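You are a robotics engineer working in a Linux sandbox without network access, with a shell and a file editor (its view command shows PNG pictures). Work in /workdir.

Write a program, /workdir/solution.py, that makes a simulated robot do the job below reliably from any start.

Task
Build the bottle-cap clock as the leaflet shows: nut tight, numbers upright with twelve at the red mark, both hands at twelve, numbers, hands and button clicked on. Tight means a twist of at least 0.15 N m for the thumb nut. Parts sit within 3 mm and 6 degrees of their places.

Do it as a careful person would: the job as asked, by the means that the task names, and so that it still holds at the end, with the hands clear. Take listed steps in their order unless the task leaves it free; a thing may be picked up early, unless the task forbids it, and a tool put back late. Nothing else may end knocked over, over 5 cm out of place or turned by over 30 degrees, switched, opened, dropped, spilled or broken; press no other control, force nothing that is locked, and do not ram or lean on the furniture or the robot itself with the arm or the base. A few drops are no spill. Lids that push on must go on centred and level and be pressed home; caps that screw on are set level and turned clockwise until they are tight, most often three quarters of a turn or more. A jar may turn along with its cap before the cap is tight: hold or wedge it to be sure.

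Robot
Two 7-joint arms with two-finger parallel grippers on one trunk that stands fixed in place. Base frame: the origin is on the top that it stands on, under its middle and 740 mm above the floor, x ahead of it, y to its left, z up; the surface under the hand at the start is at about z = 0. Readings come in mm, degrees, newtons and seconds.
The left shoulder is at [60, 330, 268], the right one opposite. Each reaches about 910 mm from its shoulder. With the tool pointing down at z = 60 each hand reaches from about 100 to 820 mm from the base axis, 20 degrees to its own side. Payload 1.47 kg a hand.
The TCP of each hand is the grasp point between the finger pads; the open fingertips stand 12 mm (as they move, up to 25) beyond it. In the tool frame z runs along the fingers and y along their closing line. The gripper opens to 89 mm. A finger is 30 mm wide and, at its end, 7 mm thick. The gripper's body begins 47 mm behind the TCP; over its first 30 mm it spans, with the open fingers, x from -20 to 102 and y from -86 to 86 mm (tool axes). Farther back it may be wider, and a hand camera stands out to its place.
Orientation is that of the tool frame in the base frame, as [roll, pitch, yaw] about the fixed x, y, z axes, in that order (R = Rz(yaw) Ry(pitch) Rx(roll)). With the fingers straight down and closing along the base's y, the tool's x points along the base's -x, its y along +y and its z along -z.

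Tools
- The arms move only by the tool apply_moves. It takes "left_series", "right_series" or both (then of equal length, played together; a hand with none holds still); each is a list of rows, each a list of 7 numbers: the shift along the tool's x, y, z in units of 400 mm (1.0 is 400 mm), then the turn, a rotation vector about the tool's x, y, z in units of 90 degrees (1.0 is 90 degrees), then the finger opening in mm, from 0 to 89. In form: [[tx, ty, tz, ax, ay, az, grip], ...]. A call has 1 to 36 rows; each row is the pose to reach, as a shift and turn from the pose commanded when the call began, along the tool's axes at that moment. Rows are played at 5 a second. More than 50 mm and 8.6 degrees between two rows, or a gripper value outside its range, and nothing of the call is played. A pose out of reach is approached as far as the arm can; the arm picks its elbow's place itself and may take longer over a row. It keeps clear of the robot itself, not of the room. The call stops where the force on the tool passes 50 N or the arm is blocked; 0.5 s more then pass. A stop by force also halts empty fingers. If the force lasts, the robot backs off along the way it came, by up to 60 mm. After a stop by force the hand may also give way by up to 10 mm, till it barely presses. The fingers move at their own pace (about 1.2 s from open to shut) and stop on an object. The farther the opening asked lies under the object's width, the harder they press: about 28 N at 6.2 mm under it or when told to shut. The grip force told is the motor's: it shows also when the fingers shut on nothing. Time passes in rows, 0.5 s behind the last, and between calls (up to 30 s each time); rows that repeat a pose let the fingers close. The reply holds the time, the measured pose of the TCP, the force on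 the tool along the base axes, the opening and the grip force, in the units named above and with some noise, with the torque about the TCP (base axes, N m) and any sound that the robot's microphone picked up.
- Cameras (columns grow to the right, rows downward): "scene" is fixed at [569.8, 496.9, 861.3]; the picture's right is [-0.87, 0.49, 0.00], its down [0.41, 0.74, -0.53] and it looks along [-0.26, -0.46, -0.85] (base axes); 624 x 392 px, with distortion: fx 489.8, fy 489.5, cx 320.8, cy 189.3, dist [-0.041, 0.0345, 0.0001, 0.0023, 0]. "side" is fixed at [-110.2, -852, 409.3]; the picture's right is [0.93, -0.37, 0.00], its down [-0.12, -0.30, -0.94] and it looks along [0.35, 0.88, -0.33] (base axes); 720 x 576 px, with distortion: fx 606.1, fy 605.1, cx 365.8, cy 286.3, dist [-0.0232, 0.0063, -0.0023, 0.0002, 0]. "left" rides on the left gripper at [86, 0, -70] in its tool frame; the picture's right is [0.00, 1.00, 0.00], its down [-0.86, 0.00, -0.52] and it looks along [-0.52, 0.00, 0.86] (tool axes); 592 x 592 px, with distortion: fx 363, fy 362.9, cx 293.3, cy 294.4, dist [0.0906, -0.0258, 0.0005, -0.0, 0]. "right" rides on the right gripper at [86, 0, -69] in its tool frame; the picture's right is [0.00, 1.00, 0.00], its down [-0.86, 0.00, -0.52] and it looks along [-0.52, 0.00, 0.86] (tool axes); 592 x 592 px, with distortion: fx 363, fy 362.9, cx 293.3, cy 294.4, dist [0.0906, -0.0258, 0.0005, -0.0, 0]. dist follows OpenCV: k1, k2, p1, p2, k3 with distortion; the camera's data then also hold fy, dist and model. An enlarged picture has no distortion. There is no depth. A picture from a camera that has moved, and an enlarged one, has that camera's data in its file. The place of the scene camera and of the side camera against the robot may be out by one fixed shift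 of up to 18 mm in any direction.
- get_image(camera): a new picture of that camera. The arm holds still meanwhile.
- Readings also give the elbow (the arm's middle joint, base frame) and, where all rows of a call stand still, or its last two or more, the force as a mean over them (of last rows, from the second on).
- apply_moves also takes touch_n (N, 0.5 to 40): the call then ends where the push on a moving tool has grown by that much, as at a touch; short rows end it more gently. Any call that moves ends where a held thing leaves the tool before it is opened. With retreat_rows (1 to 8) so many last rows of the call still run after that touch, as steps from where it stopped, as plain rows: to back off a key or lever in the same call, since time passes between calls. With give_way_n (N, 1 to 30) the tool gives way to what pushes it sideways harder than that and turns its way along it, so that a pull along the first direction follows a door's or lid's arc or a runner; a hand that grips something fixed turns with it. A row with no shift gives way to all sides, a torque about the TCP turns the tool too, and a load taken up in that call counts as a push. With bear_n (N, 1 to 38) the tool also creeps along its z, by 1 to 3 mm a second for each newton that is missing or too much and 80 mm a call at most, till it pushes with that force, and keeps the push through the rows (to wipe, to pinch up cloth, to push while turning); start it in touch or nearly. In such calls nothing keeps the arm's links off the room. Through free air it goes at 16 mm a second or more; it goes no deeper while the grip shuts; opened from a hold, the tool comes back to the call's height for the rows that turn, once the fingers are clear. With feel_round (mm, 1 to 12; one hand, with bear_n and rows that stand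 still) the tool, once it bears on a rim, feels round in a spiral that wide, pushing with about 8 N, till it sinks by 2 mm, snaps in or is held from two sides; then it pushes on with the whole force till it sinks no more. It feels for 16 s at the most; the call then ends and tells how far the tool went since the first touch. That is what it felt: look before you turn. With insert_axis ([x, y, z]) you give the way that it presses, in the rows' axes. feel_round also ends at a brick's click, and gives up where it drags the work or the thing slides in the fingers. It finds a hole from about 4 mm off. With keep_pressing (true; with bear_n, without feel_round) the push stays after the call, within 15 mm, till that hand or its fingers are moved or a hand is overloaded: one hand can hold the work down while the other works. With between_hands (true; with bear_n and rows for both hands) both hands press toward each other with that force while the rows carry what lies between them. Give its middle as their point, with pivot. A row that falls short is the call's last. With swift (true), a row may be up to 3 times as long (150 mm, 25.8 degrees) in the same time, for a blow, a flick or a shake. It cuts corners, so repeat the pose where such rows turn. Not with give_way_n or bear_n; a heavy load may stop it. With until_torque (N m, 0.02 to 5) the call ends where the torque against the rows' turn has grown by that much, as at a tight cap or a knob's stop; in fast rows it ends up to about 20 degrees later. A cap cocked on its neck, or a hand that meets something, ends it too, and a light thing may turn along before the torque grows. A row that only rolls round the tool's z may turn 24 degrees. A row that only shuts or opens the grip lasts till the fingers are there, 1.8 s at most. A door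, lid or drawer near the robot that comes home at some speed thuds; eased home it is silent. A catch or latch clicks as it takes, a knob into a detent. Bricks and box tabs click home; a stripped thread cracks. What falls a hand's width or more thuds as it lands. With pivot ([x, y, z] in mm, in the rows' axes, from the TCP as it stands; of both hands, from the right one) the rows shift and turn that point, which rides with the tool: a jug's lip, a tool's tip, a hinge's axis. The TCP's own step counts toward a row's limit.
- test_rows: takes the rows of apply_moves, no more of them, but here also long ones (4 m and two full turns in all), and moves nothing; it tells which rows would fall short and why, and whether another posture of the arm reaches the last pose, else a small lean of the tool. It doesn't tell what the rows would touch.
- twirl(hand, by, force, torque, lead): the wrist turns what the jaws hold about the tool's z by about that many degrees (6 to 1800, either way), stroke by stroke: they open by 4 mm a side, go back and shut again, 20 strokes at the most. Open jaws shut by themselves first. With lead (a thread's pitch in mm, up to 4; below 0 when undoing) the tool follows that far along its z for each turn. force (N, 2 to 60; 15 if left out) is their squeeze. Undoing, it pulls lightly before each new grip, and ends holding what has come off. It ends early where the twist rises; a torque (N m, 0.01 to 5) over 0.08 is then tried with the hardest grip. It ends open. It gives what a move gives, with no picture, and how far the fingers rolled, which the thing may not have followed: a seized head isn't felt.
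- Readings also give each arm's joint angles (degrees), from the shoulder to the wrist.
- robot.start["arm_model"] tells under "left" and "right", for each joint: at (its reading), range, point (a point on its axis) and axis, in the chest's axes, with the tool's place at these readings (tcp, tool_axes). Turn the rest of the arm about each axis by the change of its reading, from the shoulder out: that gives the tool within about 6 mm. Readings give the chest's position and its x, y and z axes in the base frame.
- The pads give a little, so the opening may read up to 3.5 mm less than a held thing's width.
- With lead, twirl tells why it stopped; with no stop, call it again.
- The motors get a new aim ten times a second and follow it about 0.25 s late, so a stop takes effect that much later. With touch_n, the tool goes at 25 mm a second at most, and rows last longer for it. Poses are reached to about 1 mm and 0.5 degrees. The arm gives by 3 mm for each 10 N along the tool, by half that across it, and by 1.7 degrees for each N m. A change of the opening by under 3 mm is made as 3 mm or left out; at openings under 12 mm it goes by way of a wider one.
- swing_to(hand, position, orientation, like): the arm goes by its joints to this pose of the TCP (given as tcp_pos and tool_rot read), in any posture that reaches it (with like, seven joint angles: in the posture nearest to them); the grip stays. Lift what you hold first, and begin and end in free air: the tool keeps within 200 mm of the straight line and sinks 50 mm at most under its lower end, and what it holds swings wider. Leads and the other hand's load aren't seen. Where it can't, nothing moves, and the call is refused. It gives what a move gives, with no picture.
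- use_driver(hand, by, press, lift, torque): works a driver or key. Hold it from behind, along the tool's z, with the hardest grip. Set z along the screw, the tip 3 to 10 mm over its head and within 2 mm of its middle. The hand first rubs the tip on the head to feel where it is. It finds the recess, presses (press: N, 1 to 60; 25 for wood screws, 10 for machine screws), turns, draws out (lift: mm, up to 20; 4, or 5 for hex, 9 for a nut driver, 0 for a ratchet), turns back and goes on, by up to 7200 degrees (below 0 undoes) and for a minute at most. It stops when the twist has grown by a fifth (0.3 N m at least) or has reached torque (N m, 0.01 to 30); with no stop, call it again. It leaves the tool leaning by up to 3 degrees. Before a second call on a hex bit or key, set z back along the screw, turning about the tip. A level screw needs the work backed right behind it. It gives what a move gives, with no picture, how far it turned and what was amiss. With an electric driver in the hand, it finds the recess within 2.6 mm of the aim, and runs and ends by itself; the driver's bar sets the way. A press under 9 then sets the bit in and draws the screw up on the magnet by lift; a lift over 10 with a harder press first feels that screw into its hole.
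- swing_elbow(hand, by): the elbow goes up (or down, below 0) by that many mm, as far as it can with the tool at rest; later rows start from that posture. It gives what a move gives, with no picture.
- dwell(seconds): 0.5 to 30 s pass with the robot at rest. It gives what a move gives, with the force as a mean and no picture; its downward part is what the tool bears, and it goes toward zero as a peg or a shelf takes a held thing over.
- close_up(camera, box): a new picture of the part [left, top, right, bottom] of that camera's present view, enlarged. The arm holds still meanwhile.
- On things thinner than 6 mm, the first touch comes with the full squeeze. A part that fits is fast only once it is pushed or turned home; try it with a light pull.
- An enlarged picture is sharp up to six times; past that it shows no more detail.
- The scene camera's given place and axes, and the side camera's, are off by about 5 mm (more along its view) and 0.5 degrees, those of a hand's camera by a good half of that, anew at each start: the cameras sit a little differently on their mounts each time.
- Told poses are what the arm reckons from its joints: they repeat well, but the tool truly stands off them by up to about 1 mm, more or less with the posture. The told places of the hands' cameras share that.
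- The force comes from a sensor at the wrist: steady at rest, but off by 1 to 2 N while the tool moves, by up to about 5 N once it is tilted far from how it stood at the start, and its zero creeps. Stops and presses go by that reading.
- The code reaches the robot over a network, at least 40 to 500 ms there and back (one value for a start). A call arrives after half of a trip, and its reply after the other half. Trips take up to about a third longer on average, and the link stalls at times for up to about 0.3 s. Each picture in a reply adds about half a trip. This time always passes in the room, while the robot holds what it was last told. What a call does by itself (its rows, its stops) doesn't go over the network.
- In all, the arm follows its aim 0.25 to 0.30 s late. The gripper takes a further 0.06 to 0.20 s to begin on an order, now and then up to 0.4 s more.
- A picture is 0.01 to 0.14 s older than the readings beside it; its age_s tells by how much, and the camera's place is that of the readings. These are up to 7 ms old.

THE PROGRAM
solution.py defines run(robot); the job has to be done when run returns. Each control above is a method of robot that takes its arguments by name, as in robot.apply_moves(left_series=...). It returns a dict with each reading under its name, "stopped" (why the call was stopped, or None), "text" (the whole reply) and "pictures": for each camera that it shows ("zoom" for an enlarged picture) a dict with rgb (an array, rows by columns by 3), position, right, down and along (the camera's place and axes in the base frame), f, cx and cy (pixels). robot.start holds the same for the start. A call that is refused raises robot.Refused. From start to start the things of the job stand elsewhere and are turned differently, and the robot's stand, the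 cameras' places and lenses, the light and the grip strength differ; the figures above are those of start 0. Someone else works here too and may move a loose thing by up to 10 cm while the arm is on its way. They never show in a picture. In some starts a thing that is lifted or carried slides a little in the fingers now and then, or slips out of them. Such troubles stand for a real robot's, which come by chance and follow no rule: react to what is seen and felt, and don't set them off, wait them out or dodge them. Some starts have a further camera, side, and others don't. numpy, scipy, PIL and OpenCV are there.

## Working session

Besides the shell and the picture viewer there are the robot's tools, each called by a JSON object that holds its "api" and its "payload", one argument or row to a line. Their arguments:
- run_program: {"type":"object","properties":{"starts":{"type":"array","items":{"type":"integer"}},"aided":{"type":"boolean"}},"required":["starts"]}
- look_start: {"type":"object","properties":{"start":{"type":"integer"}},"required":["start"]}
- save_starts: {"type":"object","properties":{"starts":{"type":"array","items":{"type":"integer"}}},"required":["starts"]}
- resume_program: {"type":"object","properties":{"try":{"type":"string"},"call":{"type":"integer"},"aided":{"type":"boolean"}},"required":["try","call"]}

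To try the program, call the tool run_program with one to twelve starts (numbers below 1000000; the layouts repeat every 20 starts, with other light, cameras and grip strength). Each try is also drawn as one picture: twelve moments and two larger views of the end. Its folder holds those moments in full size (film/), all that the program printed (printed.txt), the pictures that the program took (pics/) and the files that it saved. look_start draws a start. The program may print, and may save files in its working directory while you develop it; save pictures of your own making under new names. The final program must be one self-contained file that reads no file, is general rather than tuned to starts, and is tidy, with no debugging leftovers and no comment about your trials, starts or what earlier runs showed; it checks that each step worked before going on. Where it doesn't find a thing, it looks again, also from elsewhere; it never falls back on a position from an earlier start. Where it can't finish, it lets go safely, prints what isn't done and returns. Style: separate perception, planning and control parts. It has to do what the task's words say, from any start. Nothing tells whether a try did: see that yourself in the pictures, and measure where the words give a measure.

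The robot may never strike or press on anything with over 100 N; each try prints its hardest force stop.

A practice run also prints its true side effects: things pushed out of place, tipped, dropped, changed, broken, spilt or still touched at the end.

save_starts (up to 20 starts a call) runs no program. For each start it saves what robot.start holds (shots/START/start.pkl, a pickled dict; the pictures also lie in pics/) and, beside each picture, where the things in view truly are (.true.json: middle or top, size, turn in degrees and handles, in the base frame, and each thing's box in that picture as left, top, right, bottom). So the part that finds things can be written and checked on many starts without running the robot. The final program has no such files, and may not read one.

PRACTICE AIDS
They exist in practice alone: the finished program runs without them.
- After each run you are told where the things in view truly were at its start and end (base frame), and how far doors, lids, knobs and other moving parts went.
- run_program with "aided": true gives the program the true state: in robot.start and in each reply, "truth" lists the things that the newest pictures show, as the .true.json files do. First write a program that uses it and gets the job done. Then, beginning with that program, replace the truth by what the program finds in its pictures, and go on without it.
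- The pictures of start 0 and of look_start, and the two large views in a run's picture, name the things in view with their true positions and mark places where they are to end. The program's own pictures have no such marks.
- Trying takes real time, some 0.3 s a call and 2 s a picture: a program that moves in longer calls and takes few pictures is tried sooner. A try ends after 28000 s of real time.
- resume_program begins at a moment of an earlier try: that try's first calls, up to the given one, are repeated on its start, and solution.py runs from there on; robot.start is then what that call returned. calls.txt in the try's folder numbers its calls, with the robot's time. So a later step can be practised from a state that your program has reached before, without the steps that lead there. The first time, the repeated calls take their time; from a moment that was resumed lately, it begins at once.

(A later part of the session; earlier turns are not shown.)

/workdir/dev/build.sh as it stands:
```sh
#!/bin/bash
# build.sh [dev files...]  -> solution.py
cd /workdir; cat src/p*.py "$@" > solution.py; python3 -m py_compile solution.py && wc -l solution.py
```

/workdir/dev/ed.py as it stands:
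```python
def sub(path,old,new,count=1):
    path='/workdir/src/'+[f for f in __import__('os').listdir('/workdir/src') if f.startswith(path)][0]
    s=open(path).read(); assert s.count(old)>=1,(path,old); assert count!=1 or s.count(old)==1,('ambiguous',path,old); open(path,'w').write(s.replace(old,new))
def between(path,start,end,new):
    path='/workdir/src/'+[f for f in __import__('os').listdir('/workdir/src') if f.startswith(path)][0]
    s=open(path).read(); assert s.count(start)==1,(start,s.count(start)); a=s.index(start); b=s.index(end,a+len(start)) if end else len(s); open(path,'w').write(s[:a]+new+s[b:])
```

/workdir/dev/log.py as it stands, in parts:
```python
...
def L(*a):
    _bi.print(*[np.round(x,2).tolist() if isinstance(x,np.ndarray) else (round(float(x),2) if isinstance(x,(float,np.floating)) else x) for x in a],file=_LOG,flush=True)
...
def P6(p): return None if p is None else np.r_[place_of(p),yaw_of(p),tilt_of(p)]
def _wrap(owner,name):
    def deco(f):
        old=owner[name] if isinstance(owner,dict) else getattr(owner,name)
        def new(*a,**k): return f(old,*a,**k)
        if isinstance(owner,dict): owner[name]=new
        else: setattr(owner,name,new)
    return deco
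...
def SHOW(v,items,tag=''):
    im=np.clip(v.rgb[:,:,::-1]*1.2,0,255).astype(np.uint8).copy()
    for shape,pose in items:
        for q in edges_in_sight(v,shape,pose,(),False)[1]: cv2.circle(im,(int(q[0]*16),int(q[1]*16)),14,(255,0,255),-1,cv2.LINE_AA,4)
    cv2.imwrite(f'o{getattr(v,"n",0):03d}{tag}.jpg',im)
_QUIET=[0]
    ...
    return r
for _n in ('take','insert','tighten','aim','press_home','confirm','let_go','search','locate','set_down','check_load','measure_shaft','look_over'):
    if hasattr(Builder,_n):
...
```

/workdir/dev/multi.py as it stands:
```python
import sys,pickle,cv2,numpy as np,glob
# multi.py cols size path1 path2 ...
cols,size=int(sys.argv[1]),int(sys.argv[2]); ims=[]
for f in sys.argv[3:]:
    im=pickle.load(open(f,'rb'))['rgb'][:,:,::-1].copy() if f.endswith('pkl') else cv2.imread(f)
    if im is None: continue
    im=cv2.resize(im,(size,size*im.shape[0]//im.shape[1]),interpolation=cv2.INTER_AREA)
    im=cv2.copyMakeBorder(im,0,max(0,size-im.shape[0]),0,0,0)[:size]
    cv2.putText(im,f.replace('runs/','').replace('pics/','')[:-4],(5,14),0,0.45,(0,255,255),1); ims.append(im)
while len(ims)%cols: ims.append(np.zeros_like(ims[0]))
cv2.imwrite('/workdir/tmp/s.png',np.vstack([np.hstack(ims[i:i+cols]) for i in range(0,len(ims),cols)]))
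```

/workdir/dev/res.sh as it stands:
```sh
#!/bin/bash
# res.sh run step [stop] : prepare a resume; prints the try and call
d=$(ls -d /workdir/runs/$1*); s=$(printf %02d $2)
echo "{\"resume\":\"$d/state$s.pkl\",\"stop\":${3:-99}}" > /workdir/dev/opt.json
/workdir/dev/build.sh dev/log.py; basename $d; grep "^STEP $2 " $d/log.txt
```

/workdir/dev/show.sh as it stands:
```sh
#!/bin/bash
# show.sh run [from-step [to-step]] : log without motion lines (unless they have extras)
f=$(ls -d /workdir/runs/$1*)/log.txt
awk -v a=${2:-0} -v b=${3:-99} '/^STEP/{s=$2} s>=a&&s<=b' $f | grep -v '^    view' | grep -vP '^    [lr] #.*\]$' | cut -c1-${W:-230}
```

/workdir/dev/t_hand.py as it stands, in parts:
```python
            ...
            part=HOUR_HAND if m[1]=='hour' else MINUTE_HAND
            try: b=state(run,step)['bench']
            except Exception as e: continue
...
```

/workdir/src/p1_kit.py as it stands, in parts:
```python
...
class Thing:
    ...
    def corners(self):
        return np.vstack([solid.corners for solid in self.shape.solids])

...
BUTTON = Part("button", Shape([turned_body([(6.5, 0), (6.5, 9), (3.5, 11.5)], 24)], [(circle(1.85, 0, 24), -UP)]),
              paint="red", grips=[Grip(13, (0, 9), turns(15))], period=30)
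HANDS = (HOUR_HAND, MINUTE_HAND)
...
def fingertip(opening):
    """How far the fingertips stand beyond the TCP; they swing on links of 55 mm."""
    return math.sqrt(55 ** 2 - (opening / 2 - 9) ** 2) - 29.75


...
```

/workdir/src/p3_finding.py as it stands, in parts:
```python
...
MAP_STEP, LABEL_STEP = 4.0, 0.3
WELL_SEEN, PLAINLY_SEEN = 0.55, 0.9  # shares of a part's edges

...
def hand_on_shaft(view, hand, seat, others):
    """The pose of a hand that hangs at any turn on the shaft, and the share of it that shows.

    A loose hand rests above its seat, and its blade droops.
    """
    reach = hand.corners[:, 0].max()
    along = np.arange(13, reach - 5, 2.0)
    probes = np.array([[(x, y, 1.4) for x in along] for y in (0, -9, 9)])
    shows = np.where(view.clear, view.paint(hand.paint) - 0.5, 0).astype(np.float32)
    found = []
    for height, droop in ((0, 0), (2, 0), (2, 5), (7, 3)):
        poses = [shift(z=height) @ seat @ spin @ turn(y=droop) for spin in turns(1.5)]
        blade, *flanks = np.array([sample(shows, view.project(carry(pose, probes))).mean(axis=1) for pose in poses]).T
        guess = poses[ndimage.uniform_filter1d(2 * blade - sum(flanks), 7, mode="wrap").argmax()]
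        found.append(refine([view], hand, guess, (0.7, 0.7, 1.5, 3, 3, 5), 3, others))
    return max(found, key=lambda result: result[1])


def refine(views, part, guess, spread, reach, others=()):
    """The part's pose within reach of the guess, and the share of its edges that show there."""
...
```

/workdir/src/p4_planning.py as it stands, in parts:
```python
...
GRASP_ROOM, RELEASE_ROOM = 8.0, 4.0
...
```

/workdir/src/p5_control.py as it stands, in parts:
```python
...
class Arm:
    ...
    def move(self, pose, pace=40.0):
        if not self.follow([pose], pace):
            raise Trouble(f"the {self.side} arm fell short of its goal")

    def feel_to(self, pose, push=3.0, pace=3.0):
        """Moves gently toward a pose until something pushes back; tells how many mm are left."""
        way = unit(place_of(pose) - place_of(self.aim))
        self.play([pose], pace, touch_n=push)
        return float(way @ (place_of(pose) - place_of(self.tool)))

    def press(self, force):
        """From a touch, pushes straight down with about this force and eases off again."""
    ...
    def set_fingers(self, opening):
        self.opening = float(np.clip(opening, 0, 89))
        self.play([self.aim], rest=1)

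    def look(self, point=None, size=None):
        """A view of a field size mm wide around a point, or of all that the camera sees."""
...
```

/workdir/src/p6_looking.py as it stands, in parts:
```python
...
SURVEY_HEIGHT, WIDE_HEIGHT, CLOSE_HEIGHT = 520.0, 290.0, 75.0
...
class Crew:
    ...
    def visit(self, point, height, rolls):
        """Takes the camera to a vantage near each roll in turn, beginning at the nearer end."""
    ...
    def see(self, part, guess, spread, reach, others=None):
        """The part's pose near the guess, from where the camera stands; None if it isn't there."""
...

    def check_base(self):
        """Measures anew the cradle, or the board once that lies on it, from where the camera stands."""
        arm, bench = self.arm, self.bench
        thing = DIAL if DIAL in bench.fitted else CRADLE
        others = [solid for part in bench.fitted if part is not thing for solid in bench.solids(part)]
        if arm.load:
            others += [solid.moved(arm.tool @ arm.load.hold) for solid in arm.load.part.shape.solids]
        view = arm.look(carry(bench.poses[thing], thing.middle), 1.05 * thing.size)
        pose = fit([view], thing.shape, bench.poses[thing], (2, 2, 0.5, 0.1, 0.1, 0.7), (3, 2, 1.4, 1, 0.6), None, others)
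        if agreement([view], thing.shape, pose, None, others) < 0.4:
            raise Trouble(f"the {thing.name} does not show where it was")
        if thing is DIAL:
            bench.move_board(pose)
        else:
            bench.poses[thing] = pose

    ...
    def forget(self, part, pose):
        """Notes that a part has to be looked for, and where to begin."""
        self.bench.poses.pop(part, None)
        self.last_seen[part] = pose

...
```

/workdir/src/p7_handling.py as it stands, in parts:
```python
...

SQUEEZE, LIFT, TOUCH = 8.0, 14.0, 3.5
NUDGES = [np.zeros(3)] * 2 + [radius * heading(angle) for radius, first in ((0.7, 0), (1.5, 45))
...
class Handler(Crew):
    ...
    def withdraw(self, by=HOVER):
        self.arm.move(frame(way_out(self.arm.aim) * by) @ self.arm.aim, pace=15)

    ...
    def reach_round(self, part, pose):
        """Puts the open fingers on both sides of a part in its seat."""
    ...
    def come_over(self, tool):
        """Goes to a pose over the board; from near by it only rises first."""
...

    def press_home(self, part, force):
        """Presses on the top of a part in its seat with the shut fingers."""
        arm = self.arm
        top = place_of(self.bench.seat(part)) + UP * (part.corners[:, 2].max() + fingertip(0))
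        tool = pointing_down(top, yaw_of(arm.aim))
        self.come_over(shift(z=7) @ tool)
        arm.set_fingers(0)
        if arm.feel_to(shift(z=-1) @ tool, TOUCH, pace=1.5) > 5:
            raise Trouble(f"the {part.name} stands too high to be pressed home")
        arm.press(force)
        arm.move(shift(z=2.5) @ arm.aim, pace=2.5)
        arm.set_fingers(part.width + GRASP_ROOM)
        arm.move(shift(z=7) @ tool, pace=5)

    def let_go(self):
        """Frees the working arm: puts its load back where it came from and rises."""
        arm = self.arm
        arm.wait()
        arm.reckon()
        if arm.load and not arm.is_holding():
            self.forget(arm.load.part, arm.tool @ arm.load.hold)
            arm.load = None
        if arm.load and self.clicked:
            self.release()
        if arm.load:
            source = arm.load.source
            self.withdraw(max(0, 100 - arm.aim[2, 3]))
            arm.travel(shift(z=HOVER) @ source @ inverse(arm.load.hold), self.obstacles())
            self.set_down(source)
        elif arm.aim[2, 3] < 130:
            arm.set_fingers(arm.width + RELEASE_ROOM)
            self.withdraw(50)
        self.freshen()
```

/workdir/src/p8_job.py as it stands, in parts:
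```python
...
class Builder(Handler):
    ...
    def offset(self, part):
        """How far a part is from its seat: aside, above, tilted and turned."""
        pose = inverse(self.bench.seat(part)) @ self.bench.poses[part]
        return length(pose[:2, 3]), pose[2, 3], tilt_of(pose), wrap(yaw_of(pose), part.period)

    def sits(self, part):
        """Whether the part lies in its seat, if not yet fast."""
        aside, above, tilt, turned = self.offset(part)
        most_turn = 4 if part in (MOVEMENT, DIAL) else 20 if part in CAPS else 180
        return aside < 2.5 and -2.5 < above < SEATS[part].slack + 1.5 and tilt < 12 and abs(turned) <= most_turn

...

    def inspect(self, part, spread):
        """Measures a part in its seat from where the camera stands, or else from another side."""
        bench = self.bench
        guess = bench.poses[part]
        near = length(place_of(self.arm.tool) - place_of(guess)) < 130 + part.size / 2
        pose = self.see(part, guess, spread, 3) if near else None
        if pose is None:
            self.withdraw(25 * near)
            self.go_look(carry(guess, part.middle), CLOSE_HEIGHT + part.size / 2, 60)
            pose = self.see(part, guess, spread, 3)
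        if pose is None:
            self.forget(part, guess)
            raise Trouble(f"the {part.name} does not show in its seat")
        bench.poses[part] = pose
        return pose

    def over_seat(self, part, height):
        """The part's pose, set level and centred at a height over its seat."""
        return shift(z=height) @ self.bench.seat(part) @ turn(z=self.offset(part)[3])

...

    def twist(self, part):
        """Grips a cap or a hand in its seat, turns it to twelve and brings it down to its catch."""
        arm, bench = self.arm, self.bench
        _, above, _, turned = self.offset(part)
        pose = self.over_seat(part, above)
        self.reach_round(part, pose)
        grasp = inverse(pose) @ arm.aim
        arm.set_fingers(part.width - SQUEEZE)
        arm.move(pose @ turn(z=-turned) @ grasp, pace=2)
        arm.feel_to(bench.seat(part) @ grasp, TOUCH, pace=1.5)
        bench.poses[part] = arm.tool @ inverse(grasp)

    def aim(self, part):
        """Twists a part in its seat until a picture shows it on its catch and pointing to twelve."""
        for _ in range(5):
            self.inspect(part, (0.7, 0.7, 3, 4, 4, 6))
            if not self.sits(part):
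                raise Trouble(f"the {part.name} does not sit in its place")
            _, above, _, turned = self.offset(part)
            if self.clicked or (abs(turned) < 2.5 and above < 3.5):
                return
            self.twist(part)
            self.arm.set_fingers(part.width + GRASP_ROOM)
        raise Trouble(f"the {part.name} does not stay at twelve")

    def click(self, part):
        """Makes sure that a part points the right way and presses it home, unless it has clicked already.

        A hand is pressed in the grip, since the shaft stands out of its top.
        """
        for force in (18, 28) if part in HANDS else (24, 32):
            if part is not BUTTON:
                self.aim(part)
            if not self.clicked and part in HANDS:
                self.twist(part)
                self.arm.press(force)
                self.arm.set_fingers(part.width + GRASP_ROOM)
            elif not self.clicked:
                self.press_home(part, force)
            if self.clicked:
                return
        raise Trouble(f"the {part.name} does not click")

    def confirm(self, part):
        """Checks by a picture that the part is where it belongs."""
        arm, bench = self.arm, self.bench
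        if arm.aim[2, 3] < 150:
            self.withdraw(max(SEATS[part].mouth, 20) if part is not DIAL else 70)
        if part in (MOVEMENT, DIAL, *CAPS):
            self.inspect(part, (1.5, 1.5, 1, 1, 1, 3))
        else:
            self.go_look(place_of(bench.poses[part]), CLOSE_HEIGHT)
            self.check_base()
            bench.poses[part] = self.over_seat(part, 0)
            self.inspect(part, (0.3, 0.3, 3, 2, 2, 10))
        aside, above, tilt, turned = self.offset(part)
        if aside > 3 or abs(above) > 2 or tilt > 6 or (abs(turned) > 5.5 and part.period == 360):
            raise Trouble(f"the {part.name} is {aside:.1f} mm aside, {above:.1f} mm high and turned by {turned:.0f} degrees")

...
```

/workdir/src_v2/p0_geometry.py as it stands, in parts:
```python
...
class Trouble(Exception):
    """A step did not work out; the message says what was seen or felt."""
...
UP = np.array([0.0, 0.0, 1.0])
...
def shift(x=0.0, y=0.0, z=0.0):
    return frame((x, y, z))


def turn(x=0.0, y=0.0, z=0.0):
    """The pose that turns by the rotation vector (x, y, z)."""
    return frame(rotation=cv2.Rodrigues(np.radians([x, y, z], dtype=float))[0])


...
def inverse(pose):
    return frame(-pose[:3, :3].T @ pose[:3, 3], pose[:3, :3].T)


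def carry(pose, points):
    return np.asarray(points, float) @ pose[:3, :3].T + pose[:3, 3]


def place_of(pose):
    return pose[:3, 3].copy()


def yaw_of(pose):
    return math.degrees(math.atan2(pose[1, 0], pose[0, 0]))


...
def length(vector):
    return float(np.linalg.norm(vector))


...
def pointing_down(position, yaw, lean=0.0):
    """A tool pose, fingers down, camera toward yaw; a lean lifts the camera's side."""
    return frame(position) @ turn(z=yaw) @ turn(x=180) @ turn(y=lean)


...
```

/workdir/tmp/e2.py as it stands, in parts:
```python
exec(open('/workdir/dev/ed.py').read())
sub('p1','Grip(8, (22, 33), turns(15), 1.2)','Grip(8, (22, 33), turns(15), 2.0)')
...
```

```bash
cd /workdir && sed -i "s/state(run,step)\['bench'\]/state(run,step).bench/" dev/t_hand.py && python3 dev/t_hand.py 031
```

```text
start66 h 137 a old z55.7 y-0.2 t15.2 0.53  new z48.1 y0.9 t5.4 0.97 cpu 0.2
start66 h 138 a old z49.0 y0.6 t6.2 0.86  new z48.0 y0.8 t5.8 0.87 cpu 0.2
start66 h 139 a old z48.5 y0.7 t4.3 0.98  new z48.3 y0.7 t4.3 0.98 cpu 0.2
start66 h 140 a old z48.8 y-1.6 t5.0 0.67  new z47.8 y7.7 t5.1 0.88 cpu 0.2
start66 h 141 a old z48.2 y0.5 t4.8 0.78  new z48.0 y23.6 t5.5 0.89 cpu 0.2
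start66 h 143 c old z46.8 y-0.8 t0.2 0.55  new z46.7 y23.2 t0.2 0.97 cpu 0.2
start66 h 144 c old z46.6 y-0.9 t0.4 0.58  new z46.9 y23.2 t0.1 0.86 cpu 0.2
start66 m 157 a old z58.6 y1.5 t3.6 0.96  new z58.8 y1.5 t3.3 0.96 cpu 0.2
start66 m 158 a old z58.4 y1.0 t3.5 0.96  new z58.6 y1.0 t3.2 0.96 cpu 0.2
start66 m 159 a old z58.9 y-0.5 t3.6 0.49  new z58.4 y-10.1 t4.2 0.84 cpu 0.2
start69 h 142 a old z47.9 y0.4 t5.8 0.96  new z48.1 y0.4 t5.7 0.97 cpu 0.2
start69 h 143 a old z48.0 y-0.6 t4.6 0.98  new z47.9 y-0.7 t4.5 0.98 cpu 0.2
start69 h 144 a old z48.0 y4.7 t5.0 0.9  new z48.0 y4.7 t4.9 0.89 cpu 0.2
start69 h 145 a old z48.0 y-0.8 t4.2 0.92  new z48.1 y-0.8 t4.2 0.92 cpu 0.2
start69 h 146 a old z48.1 y1.5 t0.5 0.62  new z48.0 y4.9 t5.2 0.96 cpu 0.2
start69 h 147 a old z48.5 y-3.8 t5.6 0.52  new z49.0 y7.6 t5.8 0.88 cpu 0.2
start70 h 154 a old z47.5 y-0.5 t4.7 0.96  new z47.5 y-0.5 t4.6 0.96 cpu 0.2
start70 h 155 a old z48.2 y5.0 t6.0 0.97  new z48.1 y5.0 t5.9 0.97 cpu 0.2
start70 h 156 a old z47.9 y-0.2 t5.6 0.98  new z47.9 y-0.2 t5.5 0.97 cpu 0.2
start70 h 157 a old z48.0 y-1.4 t5.2 0.85  new z47.6 y-1.4 t5.1 0.86 cpu 0.2
start70 h 158 a old z47.5 y2.4 t4.9 0.94  new z47.6 y2.4 t4.9 0.94 cpu 0.2
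start70 h 159 a old z47.7 y1.8 t4.4 0.87  new z47.9 y1.7 t4.4 0.87 cpu 0.2
start70 h 160 a old z47.4 y-0.7 t3.1 0.96  new z47.3 y-0.7 t3.1 0.96 cpu 0.2
start70 h 161 a old z47.7 y-8.0 t5.2 0.85  new z47.4 y-8.0 t5.1 0.85 cpu 0.2
start70 h 162 a old z47.5 y-0.2 t3.4 0.96  new z47.6 y-0.2 t3.4 0.96 cpu 0.2
start70 h 163 a old z47.3 y0.7 t3.3 0.96  new z47.4 y0.7 t3.3 0.96 cpu 0.2
start70 h 164 a old z48.4 y-2.3 t5.2 0.5  new z48.7 y-14.7 t5.7 0.86 cpu 0.2
start77 h 144 a old z53.8 y1.9 t8.2 0.29  new z48.0 y5.1 t4.7 0.97 cpu 0.2
start77 h 145 a old z48.7 y-0.5 t4.7 0.51  new z47.7 y5.0 t4.9 0.93 cpu 0.2
```

```bash
cd /workdir && grep "RES hour hand 10.5 0 True" runs/033_start69/log.txt | cut -c500-900; python3 - <<'EOF'
exec(open('dev/ed.py').read())
between('p7','    def press_home(self, part, force):','    def let_go(self):','''    def touch_top(self, part):
        """Brings the fingertips down on the top of a part in its seat.

        On a hand they stand on both sides of the shaft, with the camera over the blade.
        """
        arm, bench = self.arm, self.bench
        opening, yaw = (STRADDLE, yaw_of(bench.poses[part]) + 180) if part in HANDS else (0, yaw_of(arm.aim))
        tool = pointing_down(place_of(bench.seat(part)) + UP * (part.corners[:, 2].max() + fingertip(opening)), yaw)
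        self.come_over(shift(z=7) @ tool)
        arm.set_fingers(opening)
        if arm.feel_to(shift(z=-1) @ tool, TOUCH, pace=1.5) > 5:
            raise Trouble(f"the {part.name} stands too high to be pressed home")

    def press_home(self, part, force):
        """From a touch, presses on the top of a part and lifts the fingers off it."""
        arm = self.arm
        arm.press(force)
        self.withdraw(4)
        arm.set_fingers(part.width + GRASP_ROOM)
        self.withdraw(4)

''')
sub('p7','SQUEEZE, LIFT, TOUCH = 8.0, 14.0, 3.5','SQUEEZE, STRADDLE, LIFT, TOUCH = 8.0, 9.5, 14.0, 3.5')
between('p8','    def twist(self, part):','    def confirm(self, part):','''    def aim(self, part):
        """Brings a part in its seat down to its catch; a cap is also twisted until its number stands upright."""
        arm, bench = self.arm, self.bench
        for _ in range(5):
            self.inspect(part, (0.7, 0.7, 3, 4, 4, 6))
            if not self.sits(part):
                raise Trouble(f"the {part.name} does not sit in its place")
            _, above, _, turned = self.offset(part)
            if self.clicked or (above < 3.5 and (abs(turned) < 2.5 or part in HANDS)):
                return
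            pose = self.over_seat(part, above)
            self.reach_round(part, pose)
            grasp = inverse(pose) @ arm.aim
            arm.set_fingers(part.width - SQUEEZE)
            arm.move(pose @ turn(z=-turned) @ grasp, pace=2)
            arm.feel_to(bench.seat(part) @ grasp, TOUCH, pace=1.5)
            bench.poses[part] = arm.tool @ inverse(grasp)
            arm.set_fingers(part.width + GRASP_ROOM)
        raise Trouble(f"the {part.name} does not settle in its seat")

    def set_to_twelve(self, hand):
        """Turns a hand with the fingertips that rest on it; left loose, it would swing off again."""
        arm, seat = self.arm, self.bench.seat(hand)
        arm.move(shift(z=-1.5) @ arm.aim)
        for _ in range(6):
            if self.see_seated(hand, None) is None:
                raise Trouble(f"the {hand.name} does not show under the fingers")
            turned = self.offset(hand)[3]
            if abs(turned) < 1.2 or self.clicked:
                return
            arm.move(seat @ turn(z=-turned) @ inverse(seat) @ arm.aim)
        raise Trouble(f"the {hand.name} does not follow the fingers")

    def click(self, part):
        """Makes sure that a part points the right way and presses it home, unless it has clicked already."""
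        for force in (24, 32):
            if part is not BUTTON:
                self.aim(part)
            if not self.clicked:
                self.touch_top(part)
                if part in HANDS:
                    self.set_to_twelve(part)
                self.press_home(part, force)
            if self.clicked:
                return
        raise Trouble(f"the {part.name} does not click")

''')
between('p8','    def inspect(self, part, spread):','    def over_seat(self','''    def see_seated(self, part, spread):
        """Measures a part in its seat from where the camera stands; None if it doesn't show."""
        bench = self.bench
        pose = self.see_on_shaft(part) if part in HANDS else self.see(part, bench.poses[part], spread, 3)
        if pose is not None:
            bench.poses[part] = pose
        return pose

    def inspect(self, part, spread):
        """Measures a part in its seat from where the camera stands, or else from other sides."""
        guess = self.bench.poses[part]
        near = length(place_of(self.arm.tool) - place_of(guess)) < 130 + part.size / 2
        if near and self.see_seated(part, spread) is not None:
            return
        self.withdraw(25 * near)
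        for _ in self.visit(carry(guess, part.middle), CLOSE_HEIGHT + part.size / 2, (-60, 60)):
            if self.see_seated(part, spread) is not None:
                return
        self.forget(part, guess)
        raise Trouble(f"the {part.name} does not show in its seat")

''')
sub('p6','''    def check_base(self):''','''    def see_on_shaft(self, hand):
        """The pose of a hand on the shaft, from where the camera stands; None if it isn't there."""
        seat = self.bench.seat(hand)
        view = self.arm.look(place_of(seat), 2 * hand.size)
        pose, shown = hand_on_shaft(view, hand, seat, self.bench.near(place_of(seat), hand))
        return pose if shown > FULLY_SEEN else None

    def check_base(self):''')
sub('p3','WELL_SEEN, PLAINLY_SEEN = 0.55, 0.9','WELL_SEEN, FULLY_SEEN, PLAINLY_SEEN = 0.55, 0.72, 0.9')
EOF
grep -n "inspect(" src/*.py; sed -i "s/'aim','press_home'/'aim','touch_top','press_home'/" dev/log.py; cat >> dev/log.py <<'EOF'
@_wrap(_G,'hand_on_shaft')
def _(old,view,part,seat,others):
    _QUIET[0]=1
    try: pose,shown=old(view,part,seat,others)
    finally: _QUIET[0]=0
    L('  onshaft',part.name,'v',view.n,P6(inverse(seat)@pose),'shown',shown); SHOW(view,[(part.shape,pose)])
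    return pose,shown
EOF
dev/res.sh 031_start69 18
```

```text
p.float64(80.5), 10.8, 1.8) ([-3.3, -6.2, 17.6], np.float64(79.9), 10.8, 3.0)
src/p8_job.py:99:    def inspect(self, part, spread):
src/p8_job.py:133:            self.inspect(NUT, (0.3, 0.3, 3, 1, 1, 10))
src/p8_job.py:155:            self.inspect(part, (0.7, 0.7, 3, 4, 4, 6))
src/p8_job.py:204:            self.inspect(part, (1.5, 1.5, 1, 1, 1, 3))
src/p8_job.py:209:            self.inspect(part, (0.3, 0.3, 3, 2, 2, 10))
2626 solution.py
031_start69
STEP 18 hour hand after call 600 real 671
```

{"api": "resume_program", "payload": {
  "try": "031_start69",
  "call": 600
}}

```text
start 69: the program ran to its end; ended at 1251 s after 163 calls; force stops 0; side effects: none; picture: runs/034_start69/film.png
truly, at the start (base frame, mm): clock movement middle [215.0, 521.0, 29.0], turned 102.0 degrees; clock face board middle [426.0, 433.0, 42.0], turned -75.0 degrees; steel washer middle [390.0, -43.0, 21.0], turned -76.0 degrees; number cap middle [104.0, -4.0, 26.0], turned -47.0 degrees; number cap middle [130.0, -49.0, 26.0], turned -84.0 degrees; number cap middle [157.0, -94.0, 26.0], turned -54.0 degrees; number cap middle [184.0, -138.0, 26.0], turned -29.0 degrees; number cap middle [148.0, 22.0, 26.0], turned -69.0 degrees; number cap middle [175.0, -22.0, 26.0], turned -41.0 degrees; number cap middle [202.0, -67.0, 26.0], turned -91.0 degrees; number cap middle [228.0, -112.0, 26.0], turned -51.0 degrees; number cap middle [193.0, 49.0, 26.0], turned -74.0 degrees; number cap middle [220.0, 4.0, 26.0], turned -35.0 degrees; number cap middle [246.0, -40.0, 26.0], turned -65.0 degrees; number cap middle [273.0, -85.0, 26.0], turned -24.0 degrees; thumb nut middle [532.0, 87.0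, 5.0], turned 167.0 degrees
truly, at the end (base frame, mm): clock movement middle [357.0, 200.0, 41.0], turned -91.0 degrees; clock face board middle [346.0, 200.0, 35.0], turned -90.0 degrees; steel washer middle [346.0, 200.0, 34.0], turned -37.0 degrees; number cap middle [275.0, 241.0, 40.0], turned -90.0 degrees; number cap middle [387.0, 129.0, 40.0], turned -90.0 degrees; number cap middle [417.0, 241.0, 40.0], turned -90.0 degrees; number cap middle [305.0, 129.0, 40.0], turned -90.0 degrees; number cap middle [346.0, 282.0, 40.0], turned -90.0 degrees; number cap middle [428.0, 200.0, 40.0], turned -91.0 degrees; number cap middle [275.0, 159.0, 40.0], turned -90.0 degrees; number cap middle [417.0, 159.0, 40.0], turned -90.0 degrees; number cap middle [346.0, 118.0, 40.0], turned -91.0 degrees; number cap middle [387.0, 271.0, 40.0], turned -90.0 degrees; number cap middle [264.0, 200.0, 40.0], turned -90.0 degrees; number cap middle [305.0, 271.0, 40.0], turned -90.0 degrees; thumb nut middle [345.0, 200.0, 39.0], turned -144.0 degrees
Setback: the hour hand does not show under the fingers.
Setback: the hour hand does not show under the fingers.
Setback: the hour hand does not show under the fingers.
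Setback: the hour hand does not show under the fingers.
Setback: the hour hand does not show under the fingers.
Setback: the hour hand does not show under the fingers.
Setback: the hour hand does not show under the fingers.
Setback: the hour hand does not show under the fingers.
Giving up: a step failed 8 times.
Not fitted: hour hand, minute hand, button.
```

```bash
cd /workdir && W=190 dev/show.sh 034_start69 18 | grep -v -E "offset|agree|> (take|insert|check)" | head -70
```

```text
STEP 18 hour hand after call 600 real 0
  plan hour hand R grasp [435.0, -127.8, 37.0, 42.7, 0.0] to [345.1, 199.6, 72.5, -0.3, 0.2] part [345.13, 199.55, 45.75, -0.3, 0.18] room 8.0 hold [0.0, -0.0, 26.73] cpu 0.54
 > measure_shaft
  refine hour hand v [4] [434.73, -127.79, 10.3, 42.86, 0.0] d [-0.19, 0.26, 0.01, 0.0, 0.0, 0.13] shown 0.97
  held hour hand v 5 [344.56, 201.15, 81.07, -0.78, 0.6] tool d [-0.64, -0.35, 0.44, 0.1, -0.56, 0.74] shown 0.98
 > aim hour hand
  onshaft hour hand v 7 [-0.2, -0.26, 1.48, 0.37, 1.21] shown 0.95
 > touch_top hour hand
    r #629 1032.7 [345.2, 200.7, 81.1, 179.9, 0.1] w 8.3 F [-0.5, -0.4, 1.9] stopped in row 6 (right hand): TOUCH
  onshaft hour hand v 8 [-0.62, 0.11, 1.95, -49.61, 0.33] shown 0.93
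  onshaft hour hand v 9 [-0.35, -0.04, 2.08, 107.58, 0.47] shown 0.43
PRINT Setback: the hour hand does not show under the fingers.
 > let_go
 > aim hour hand
  onshaft hour hand v 10 [0.54, -0.29, 3.48, 45.8, 5.21] shown 0.88
 > touch_top hour hand
    r #649 1066.4 [345.3, 200.8, 81.3, -134.8, 0.2] w 10.1 F [-0.6, -0.2, 1.9] stopped in row 6 (right hand): TOUCH
  onshaft hour hand v 11 [-0.32, -0.28, 6.59, 48.35, 10.36] shown 0.62
PRINT Setback: the hour hand does not show under the fingers.
 > let_go
 > aim hour hand
  onshaft hour hand v 12 [0.3, -0.21, 2.1, 44.79, 2.96] shown 0.83
 > touch_top hour hand
    r #666 1093.5 [345.5, 200.2, 81.1, -135.7, 0.1] w 9.7 F [-0.3, 0.2, 1.6] stopped in row 6 (right hand): TOUCH
  onshaft hour hand v 13 [0.17, 0.12, 6.49, 44.96, 6.92] shown 0.52
PRINT Setback: the hour hand does not show under the fingers.
 > let_go
 > aim hour hand
  onshaft hour hand v 14 [-0.33, 0.57, 3.48, 41.77, 5.18] shown 0.81
 > touch_top hour hand
    r #683 1121.0 [344.9, 200.0, 81.2, -138.6, 0.0] w 9.4 F [-0.5, 0.3, 1.5] stopped in row 6 (right hand): TOUCH
  onshaft hour hand v 15 [-0.81, 0.98, 5.92, 39.57, 7.13] shown 0.66
PRINT Setback: the hour hand does not show under the fingers.
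 > let_go
 > aim hour hand
  onshaft hour hand v 16 [0.13, -0.26, 2.34, 41.7, 5.33] shown 0.86
 > touch_top hour hand
    r #700 1148.2 [345.0, 200.3, 81.1, -138.8, 0.1] w 10.1 F [-0.5, 0.3, 1.9] stopped in row 6 (right hand): TOUCH
  onshaft hour hand v 17 [0.16, -0.02, 6.2, 41.1, 8.78] shown 0.68
PRINT Setback: the hour hand does not show under the fingers.
 > let_go
 > aim hour hand
  onshaft hour hand v 18 [-0.14, 0.44, 3.16, 40.73, 4.73] shown 0.82
 > touch_top hour hand
    r #717 1175.5 [345.0, 200.6, 81.1, -139.5, 0.1] w 10.1 F [-0.3, 0.0, 1.7] stopped in row 6 (right hand): TOUCH
  onshaft hour hand v 19 [-0.65, -0.4, 2.41, 98.29, 0.32] shown 0.59
PRINT Setback: the hour hand does not show under the fingers.
 > let_go
 > aim hour hand
  onshaft hour hand v 20 [-0.04, -0.23, 2.35, 36.6, 4.36] shown 0.95
 > touch_top hour hand
    r #735 1205.9 [344.4, 200.1, 81.1, -143.6, 0.1] w 8.6 F [-0.5, 0.1, 1.2] stopped in row 6 (right hand): TOUCH
  onshaft hour hand v 21 [-0.19, -0.03, 6.35, 35.67, 7.82] shown 0.64
PRINT Setback: the hour hand does not show under the fingers.
 > let_go
 > aim hour hand
  onshaft hour hand v 22 [0.01, -0.09, 1.86, 30.41, 4.72] shown 0.78
 > touch_top hour hand
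    r #752 1234.6 [344.4, 200.6, 81.3, -150.1, 0.1] w 10.1 F [-0.7, 0.1, 1.9] stopped in row 6 (right hand): TOUCH
  onshaft hour hand v 23 [0.47, -0.68, 6.43, 33.3, 5.41] shown 0.6
PRINT Setback: the hour hand does not show under the fingers.
PRINT Giving up: a step failed 8 times.
 > let_go
PRINT Not fitted: hour hand, minute hand, button.
real 156.33 calls 763 views 23
```

```bash
cd /workdir && python3 dev/multi.py 4 400 runs/034_start69/o00[789].jpg runs/034_start69/o01[13].jpg runs/034_start69/o021.jpg runs/034_start69/o02[23].jpg
```

```text
(no output)
```

View /workdir/tmp/s.png

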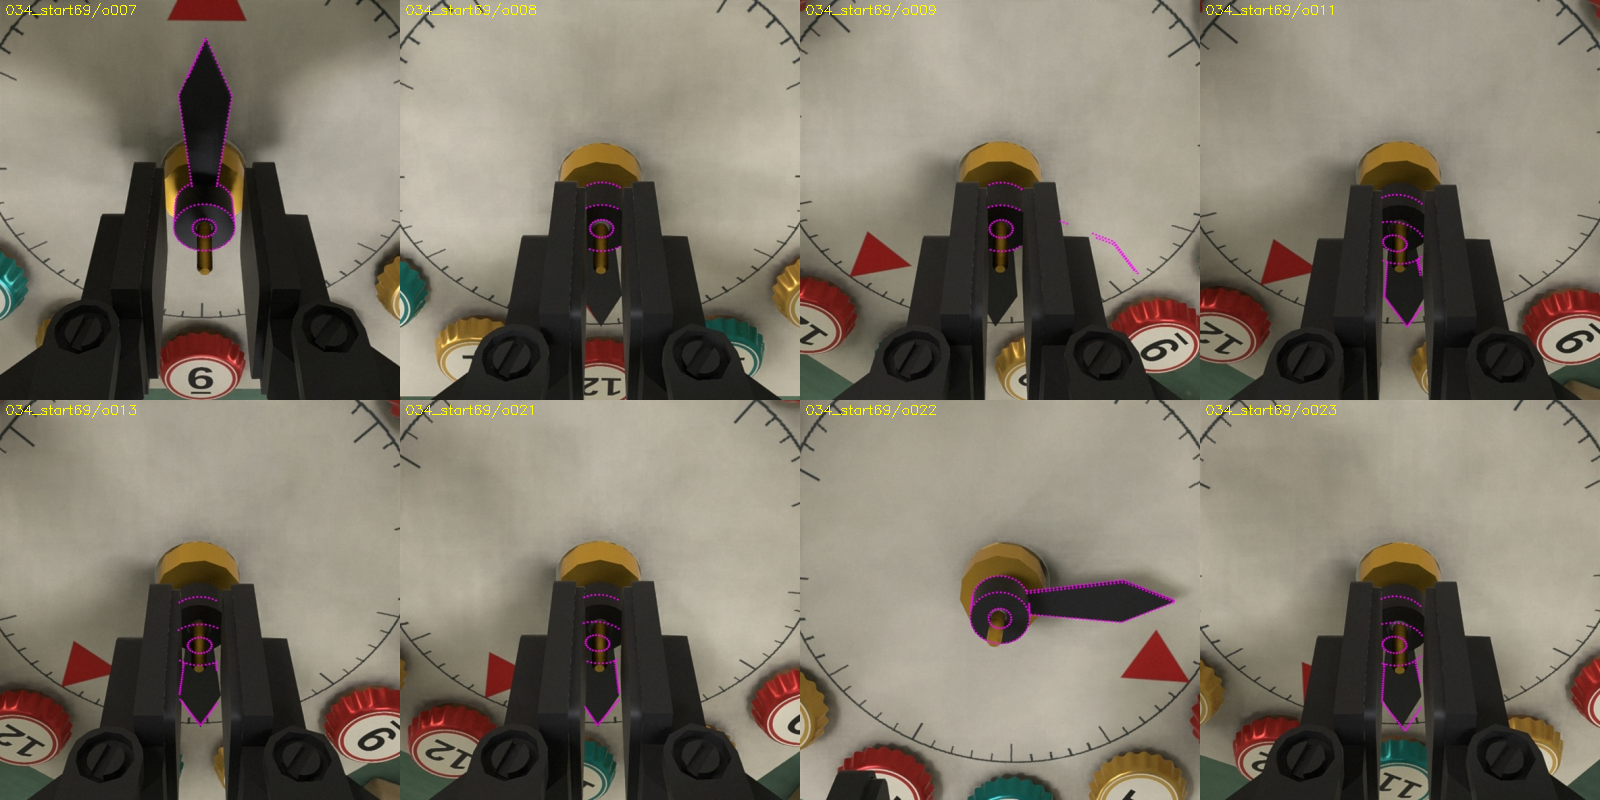

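```bash
cd /workdir && python3 - <<'EOF'
exec(open('dev/ed.py').read())
sub('p7','(STRADDLE, yaw_of(bench.poses[part]) + 180)','(STRADDLE, yaw_of(bench.poses[part]))')
sub('p7','with the camera over the blade.','and leave the blade in view.')
sub('p3','''        guess = poses[ndimage.uniform_filter1d(2 * blade - sum(flanks), 7, mode="wrap").argmax()]
        found.append(refine([view], hand, guess, (0.7, 0.7, 1.5, 3, 3, 5), 3, others))
    return max(found, key=lambda result: result[1])''','''        contrast = ndimage.uniform_filter1d(2 * blade - sum(flanks), 7, mode="wrap")
        pose, shown = refine([view], hand, poses[contrast.argmax()], (0.7, 0.7, 1.5, 3, 3, 5), 3, others)
        found.append((pose, shown if contrast.max() > 0.8 else 0.0))
    return max(found, key=lambda result: result[1])''')
EOF
python3 dev/t_hand.py 031 025 | awk '{print $NF, $0}' | cut -d' ' -f2- | sort -k14 | awk '{printf "%s ", $(NF-2)}'; dev/res.sh 031_start69 18
```

```text
0.00 0.00 0.00 0.76 0.76 0.77 0.77 0.77 0.77 0.77 0.77 0.78 0.81 0.82 0.83 0.84 0.85 0.86 0.86 0.86 0.87 0.87 0.87 0.87 0.88 0.88 0.89 0.89 0.89 0.89 0.89 0.89 0.90 0.90 0.90 0.90 0.90 0.91 0.91 0.91 0.91 0.91 0.91 0.91 0.91 0.91 0.91 0.91 0.91 0.91 0.91 0.91 0.91 0.91 0.91 0.91 0.92 0.92 0.92 0.92 0.92 0.92 0.92 0.92 0.92 0.93 0.93 0.94 0.94 0.94 0.94 0.95 0.96 0.96 0.96 0.96 0.96 0.96 0.96 0.97 0.97 0.97 0.97 0.97 0.97 0.97 0.97 0.98 0.98 0.98 2627 solution.py
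031_start69
STEP 18 hour hand after call 600 real 671
```

{"api": "resume_program", "payload": {
  "try": "031_start69",
  "call": 600
}}

```text
start 69: the program ran to its end; ended at 1251 s after 184 calls; force stops 0; side effects: none; picture: runs/035_start69/film.png
truly, at the start (base frame, mm): clock movement middle [215.0, 521.0, 29.0], turned 102.0 degrees; clock face board middle [426.0, 433.0, 42.0], turned -75.0 degrees; steel washer middle [390.0, -43.0, 21.0], turned -76.0 degrees; number cap middle [104.0, -4.0, 26.0], turned -47.0 degrees; number cap middle [130.0, -49.0, 26.0], turned -84.0 degrees; number cap middle [157.0, -94.0, 26.0], turned -54.0 degrees; number cap middle [184.0, -138.0, 26.0], turned -29.0 degrees; number cap middle [148.0, 22.0, 26.0], turned -69.0 degrees; number cap middle [175.0, -22.0, 26.0], turned -41.0 degrees; number cap middle [202.0, -67.0, 26.0], turned -91.0 degrees; number cap middle [228.0, -112.0, 26.0], turned -51.0 degrees; number cap middle [193.0, 49.0, 26.0], turned -74.0 degrees; number cap middle [220.0, 4.0, 26.0], turned -35.0 degrees; number cap middle [246.0, -40.0, 26.0], turned -65.0 degrees; number cap middle [273.0, -85.0, 26.0], turned -24.0 degrees; thumb nut middle [532.0, 87.0, 5.0], turned 167.0 degrees
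truly, at the end (base frame, mm): clock movement middle [357.0, 200.0, 41.0], turned -91.0 degrees; clock face board middle [345.0, 200.0, 35.0], turned -90.0 degrees; steel washer middle [345.0, 200.0, 34.0], turned -37.0 degrees; number cap middle [274.0, 240.0, 40.0], turned -90.0 degrees; number cap middle [387.0, 129.0, 40.0], turned -90.0 degrees; number cap middle [416.0, 241.0, 40.0], turned -90.0 degrees; number cap middle [305.0, 128.0, 40.0], turned -90.0 degrees; number cap middle [345.0, 282.0, 40.0], turned -89.0 degrees; number cap middle [427.0, 200.0, 40.0], turned -90.0 degrees; number cap middle [275.0, 158.0, 40.0], turned -90.0 degrees; number cap middle [417.0, 159.0, 40.0], turned -90.0 degrees; number cap middle [346.0, 118.0, 40.0], turned -90.0 degrees; number cap middle [386.0, 271.0, 40.0], turned -90.0 degrees; number cap middle [263.0, 199.0, 40.0], turned -90.0 degrees; number cap middle [304.0, 270.0, 40.0], turned -89.0 degrees; thumb nut middle [345.0, 200.0, 39.0], turned -143.0 degrees
The clock is built.
```

```bash
cd /workdir && W=190 dev/show.sh 035_start69 18 | grep -v -E "offset|agree|> (take|insert|check)" | head -70
```

```text
STEP 18 hour hand after call 600 real 0
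  plan hour hand R grasp [435.0, -127.8, 37.0, 42.7, 0.0] to [345.1, 199.6, 72.5, -0.3, 0.2] part [345.13, 199.55, 45.75, -0.3, 0.18] room 8.0 hold [0.0, -0.0, 26.73] cpu 0.5
 > measure_shaft
  refine hour hand v [4] [434.57, -127.65, 10.23, 42.85, 0.0] d [-0.21, 0.47, -0.06, 0.0, 0.0, 0.13] shown 0.98
  held hour hand v 5 [344.92, 199.7, 80.91, -0.57, 0.45] tool d [-0.23, 0.57, 0.23, 0.01, -0.5, 0.52] shown 0.97
    r #622 1021.3 [344.9, 200.1, 74.5, -0.1, 0.7] w 14.8 F [-0.4, -0.3, 1.7] stopped in row 18 (right hand): TOUCH
 > aim hour hand
  onshaft hour hand v 7 [-0.31, 0.36, 1.82, -0.58, 2.88] shown 0.0
  onshaft hour hand v 8 [0.15, 0.47, 2.12, -0.66, 2.84] shown 0.93
 > touch_top hour hand
    r #632 1031.9 [345.1, 199.7, 81.4, -0.9, 0.1] w 8.6 F [-0.4, -0.3, 1.7] stopped in row 6 (right hand): TOUCH
  onshaft hour hand v 9 [-0.61, 0.36, 1.31, 0.94, 1.08] shown 0.98
 > press_home hour hand
 > aim hour hand
  onshaft hour hand v 10 [-0.63, 0.27, 2.08, -1.29, 5.43] shown 0.98
 > touch_top hour hand
    r #643 1046.6 [344.6, 200.2, 81.1, -1.4, 0.1] w 9.7 F [-0.3, 0.0, 1.6] stopped in row 6 (right hand): TOUCH
  onshaft hour hand v 11 [-0.47, 0.47, 1.33, -2.95, 0.73] shown 0.99
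  onshaft hour hand v 12 [-0.4, 0.49, 1.27, 0.0, 1.06] shown 0.97
 > press_home hour hand
    r #648 1054.2 [345.2, 200.7, 80.0, 1.5, 0.1] w 10.1 F [0.3, 1.5, 4.3] heard: snap
 > confirm hour hand
  onshaft hour hand v 14 [0.29, 0.24, 1.01, 0.17, 0.43] shown 0.92
STEP 19 minute hand after call 656 real 62
  plan minute hand R grasp [559.4, -104.5, 26.9, -108.2, 0.0] to [344.8, 199.9, 82.4, -0.2, 0.0] part [344.83, 199.93, 55.67, -0.25, 0.0] room 8.0 hold [0.0, -0.0, 26.73] cpu 0.21
  refine minute hand v [15] [558.9, -104.55, 0.31, -108.09, 0.0] d [0.24, -0.48, 0.14, 0.0, 0.0, 0.06] shown 0.98
  held minute hand v 16 [344.66, 200.44, 82.41, 0.09, 0.05] tool d [0.24, -0.3, -0.1, -0.04, -0.17, -0.48] shown 0.93
    r #672 1087.2 [344.5, 199.7, 95.0, -0.5, 0.2] w 14.8 F [-0.6, 0.2, 0.8] stopped in row 5 (right hand): TOUCH
  held minute hand v 18 [344.77, 199.77, 74.35, 0.08, 0.38] tool d [0.08, -0.27, 0.27, 0.01, 0.33, 0.01] shown 0.9
    r #676 1092.0 [344.7, 199.4, 91.1, -0.5, 0.1] w 14.8 F [0.6, 0.9, 0.5] stopped in row 8 (right hand): TOUCH
  held minute hand v 19 [343.92, 199.89, 74.91, 0.11, 0.43] tool d [-0.45, 0.19, 0.04, 0.04, 0.06, -0.02] shown 0.93
    r #680 1096.2 [344.8, 199.9, 95.1, -0.5, 0.2] w 14.8 F [-0.8, 0.1, 1.0] stopped in row 6 (right hand): TOUCH
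  held minute hand v 20 [344.85, 200.04, 74.32, 0.14, 0.31] tool d [0.14, 0.05, 0.08, -0.04, -0.13, -0.03] shown 0.92
    r #684 1100.2 [344.4, 200.7, 96.3, -1.0, 0.2] w 14.8 F [-0.4, 0.0, 1.1] stopped in row 4 (right hand): TOUCH
  held minute hand v 21 [344.45, 201.01, 74.87, -0.43, 0.48] tool d [-0.11, 0.12, -0.34, -0.12, 0.13, 0.07] shown 0.94
    r #688 1105.5 [344.3, 199.6, 84.5, -0.5, 0.2] w 14.8 F [0.4, -0.3, 1.6] stopped in row 12 (right hand): TOUCH
 > aim minute hand
  onshaft minute hand v 22 [-0.12, -0.15, 2.65, 0.7, 3.72] shown 0.9
 > touch_top minute hand
    r #694 1112.6 [344.8, 200.4, 91.1, 0.4, 0.1] w 8.3 F [-0.6, 0.2, 1.7] stopped in row 6 (right hand): TOUCH
  onshaft minute hand v 23 [0.09, 0.13, 2.17, 0.57, 0.45] shown 0.89
 > press_home minute hand
    r #697 1118.0 [344.9, 200.5, 90.1, 0.4, 0.1] w 8.3 F [-1.1, -0.3, 4.0] heard: snap
 > confirm minute hand
  onshaft minute hand v 25 [0.31, 0.29, 1.13, 0.37, 0.0] shown 0.84
STEP 20 button after call 705 real 112
  plan button NONE cpu 0.55
  plan button R grasp [383.3, -242.8, 33.4, -141.4, 31.3] to [384.6, -298.6, 29.5, 5.5, 5.0] part [375.53, -299.47, 8.61, 51.52, 105.0] room 8.0 hold [-7.27, 0.0, 21.65] cpu 5.69
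  refine button v [26] [377.52, -243.43, 12.31, -131.41, 140.05] d [-0.53, 0.19, -1.07, 0.02, -0.15, 0.17] shown 1.0
  held button v 27 [374.73, -298.78, 28.65, 48.27, 104.81] tool d [-0.32, -0.35, 0.18, -2.19, -0.26, -0.5] shown 0.96
 > set_down
    r #719 1157.5 [385.3, -299.6, 31.1, 5.1, 5.2] w 13.0 F [-0.7, 0.6, 1.7] stopped in row 7 (right hand): TOUCH
 > locate button [370.0, -300.0, 7.12]
  blobs button [29, 28, 30] [376.95, -298.38, 6.71, -84.76, 90.0] cpu 0.74
  plan button R grasp [360.7, -296.5, 29.2, -174.7, 8.5] to [371.2, -312.7, 29.9, 95.5, 55.0] part [370.32, -303.28, 3.73, 95.53, 35.0] room 8.0 hold [-16.0, -0.0, 22.69] cpu 1.76
  refine button v [31] [376.34, -298.24, 7.22, -84.6, 90.01] d [-0.53, -0.12, 0.6, -0.05, 0.02, -0.0] shown 0.92
  held button v 32 [369.95, -304.37, 23.19, 94.28, 34.76] tool d [-0.26, -0.43, -0.69, -1.07, 0.07, 0.69] shown 0.92
 > set_down
    r #743 1196.0 [372.0, -312.2, 29.6, 96.6, 54.8] w 13.0 F [-0.5, 0.5, 1.2] stopped in row 7 (right hand): TOUCH
 > locate button [370.0, -300.0, 8.44]
  blobs button [35, 33, 34] [370.94, -304.63, 0.35, 162.41, 0.27] cpu 0.79
  refine button v [35, 33, 34] [370.92, -304.6, 0.35, 162.64, 0.0] d [0.03, -0.02, 0.0, 0.0, 0.0, 0.23] shown 0.98
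  plan button R grasp [370.9, -304.6, 27.0, 12.6, 0.0] to [344.4, 200.0, 92.6, 60.3, 0.0] part [344.41, 200.07, 65.91, -149.74, 0.0] room 8.0 hold [-0.0, -0.0, 26.69] cpu 0.18
  refine button v [36] [370.88, -304.46, 0.5, 163.32, 0.0] d [0.07, -0.13, 0.15, 0.0, 0.0, 0.68] shown 0.99
  SLID button v 37 [344.06, 201.4, 76.02, -136.99, 0.27] tool d [0.77, -0.66, -0.22, 0.11, 0.01, -12.69] shown 0.96
    r #770 1234.5 [344.8, 199.3, 91.4, 47.4, 0.4] w 13.0 F [2.0, 2.0, 1.2] heard: snap
 > confirm button
  refine button v [40] [344.9, 200.05, 66.41, 4.66, 0.0] d [0.24, 0.19, 0.28, 0.06, 0.01, 4.35] shown 1.0
STEP 21 new after call 776 real 194
 > look_over
```

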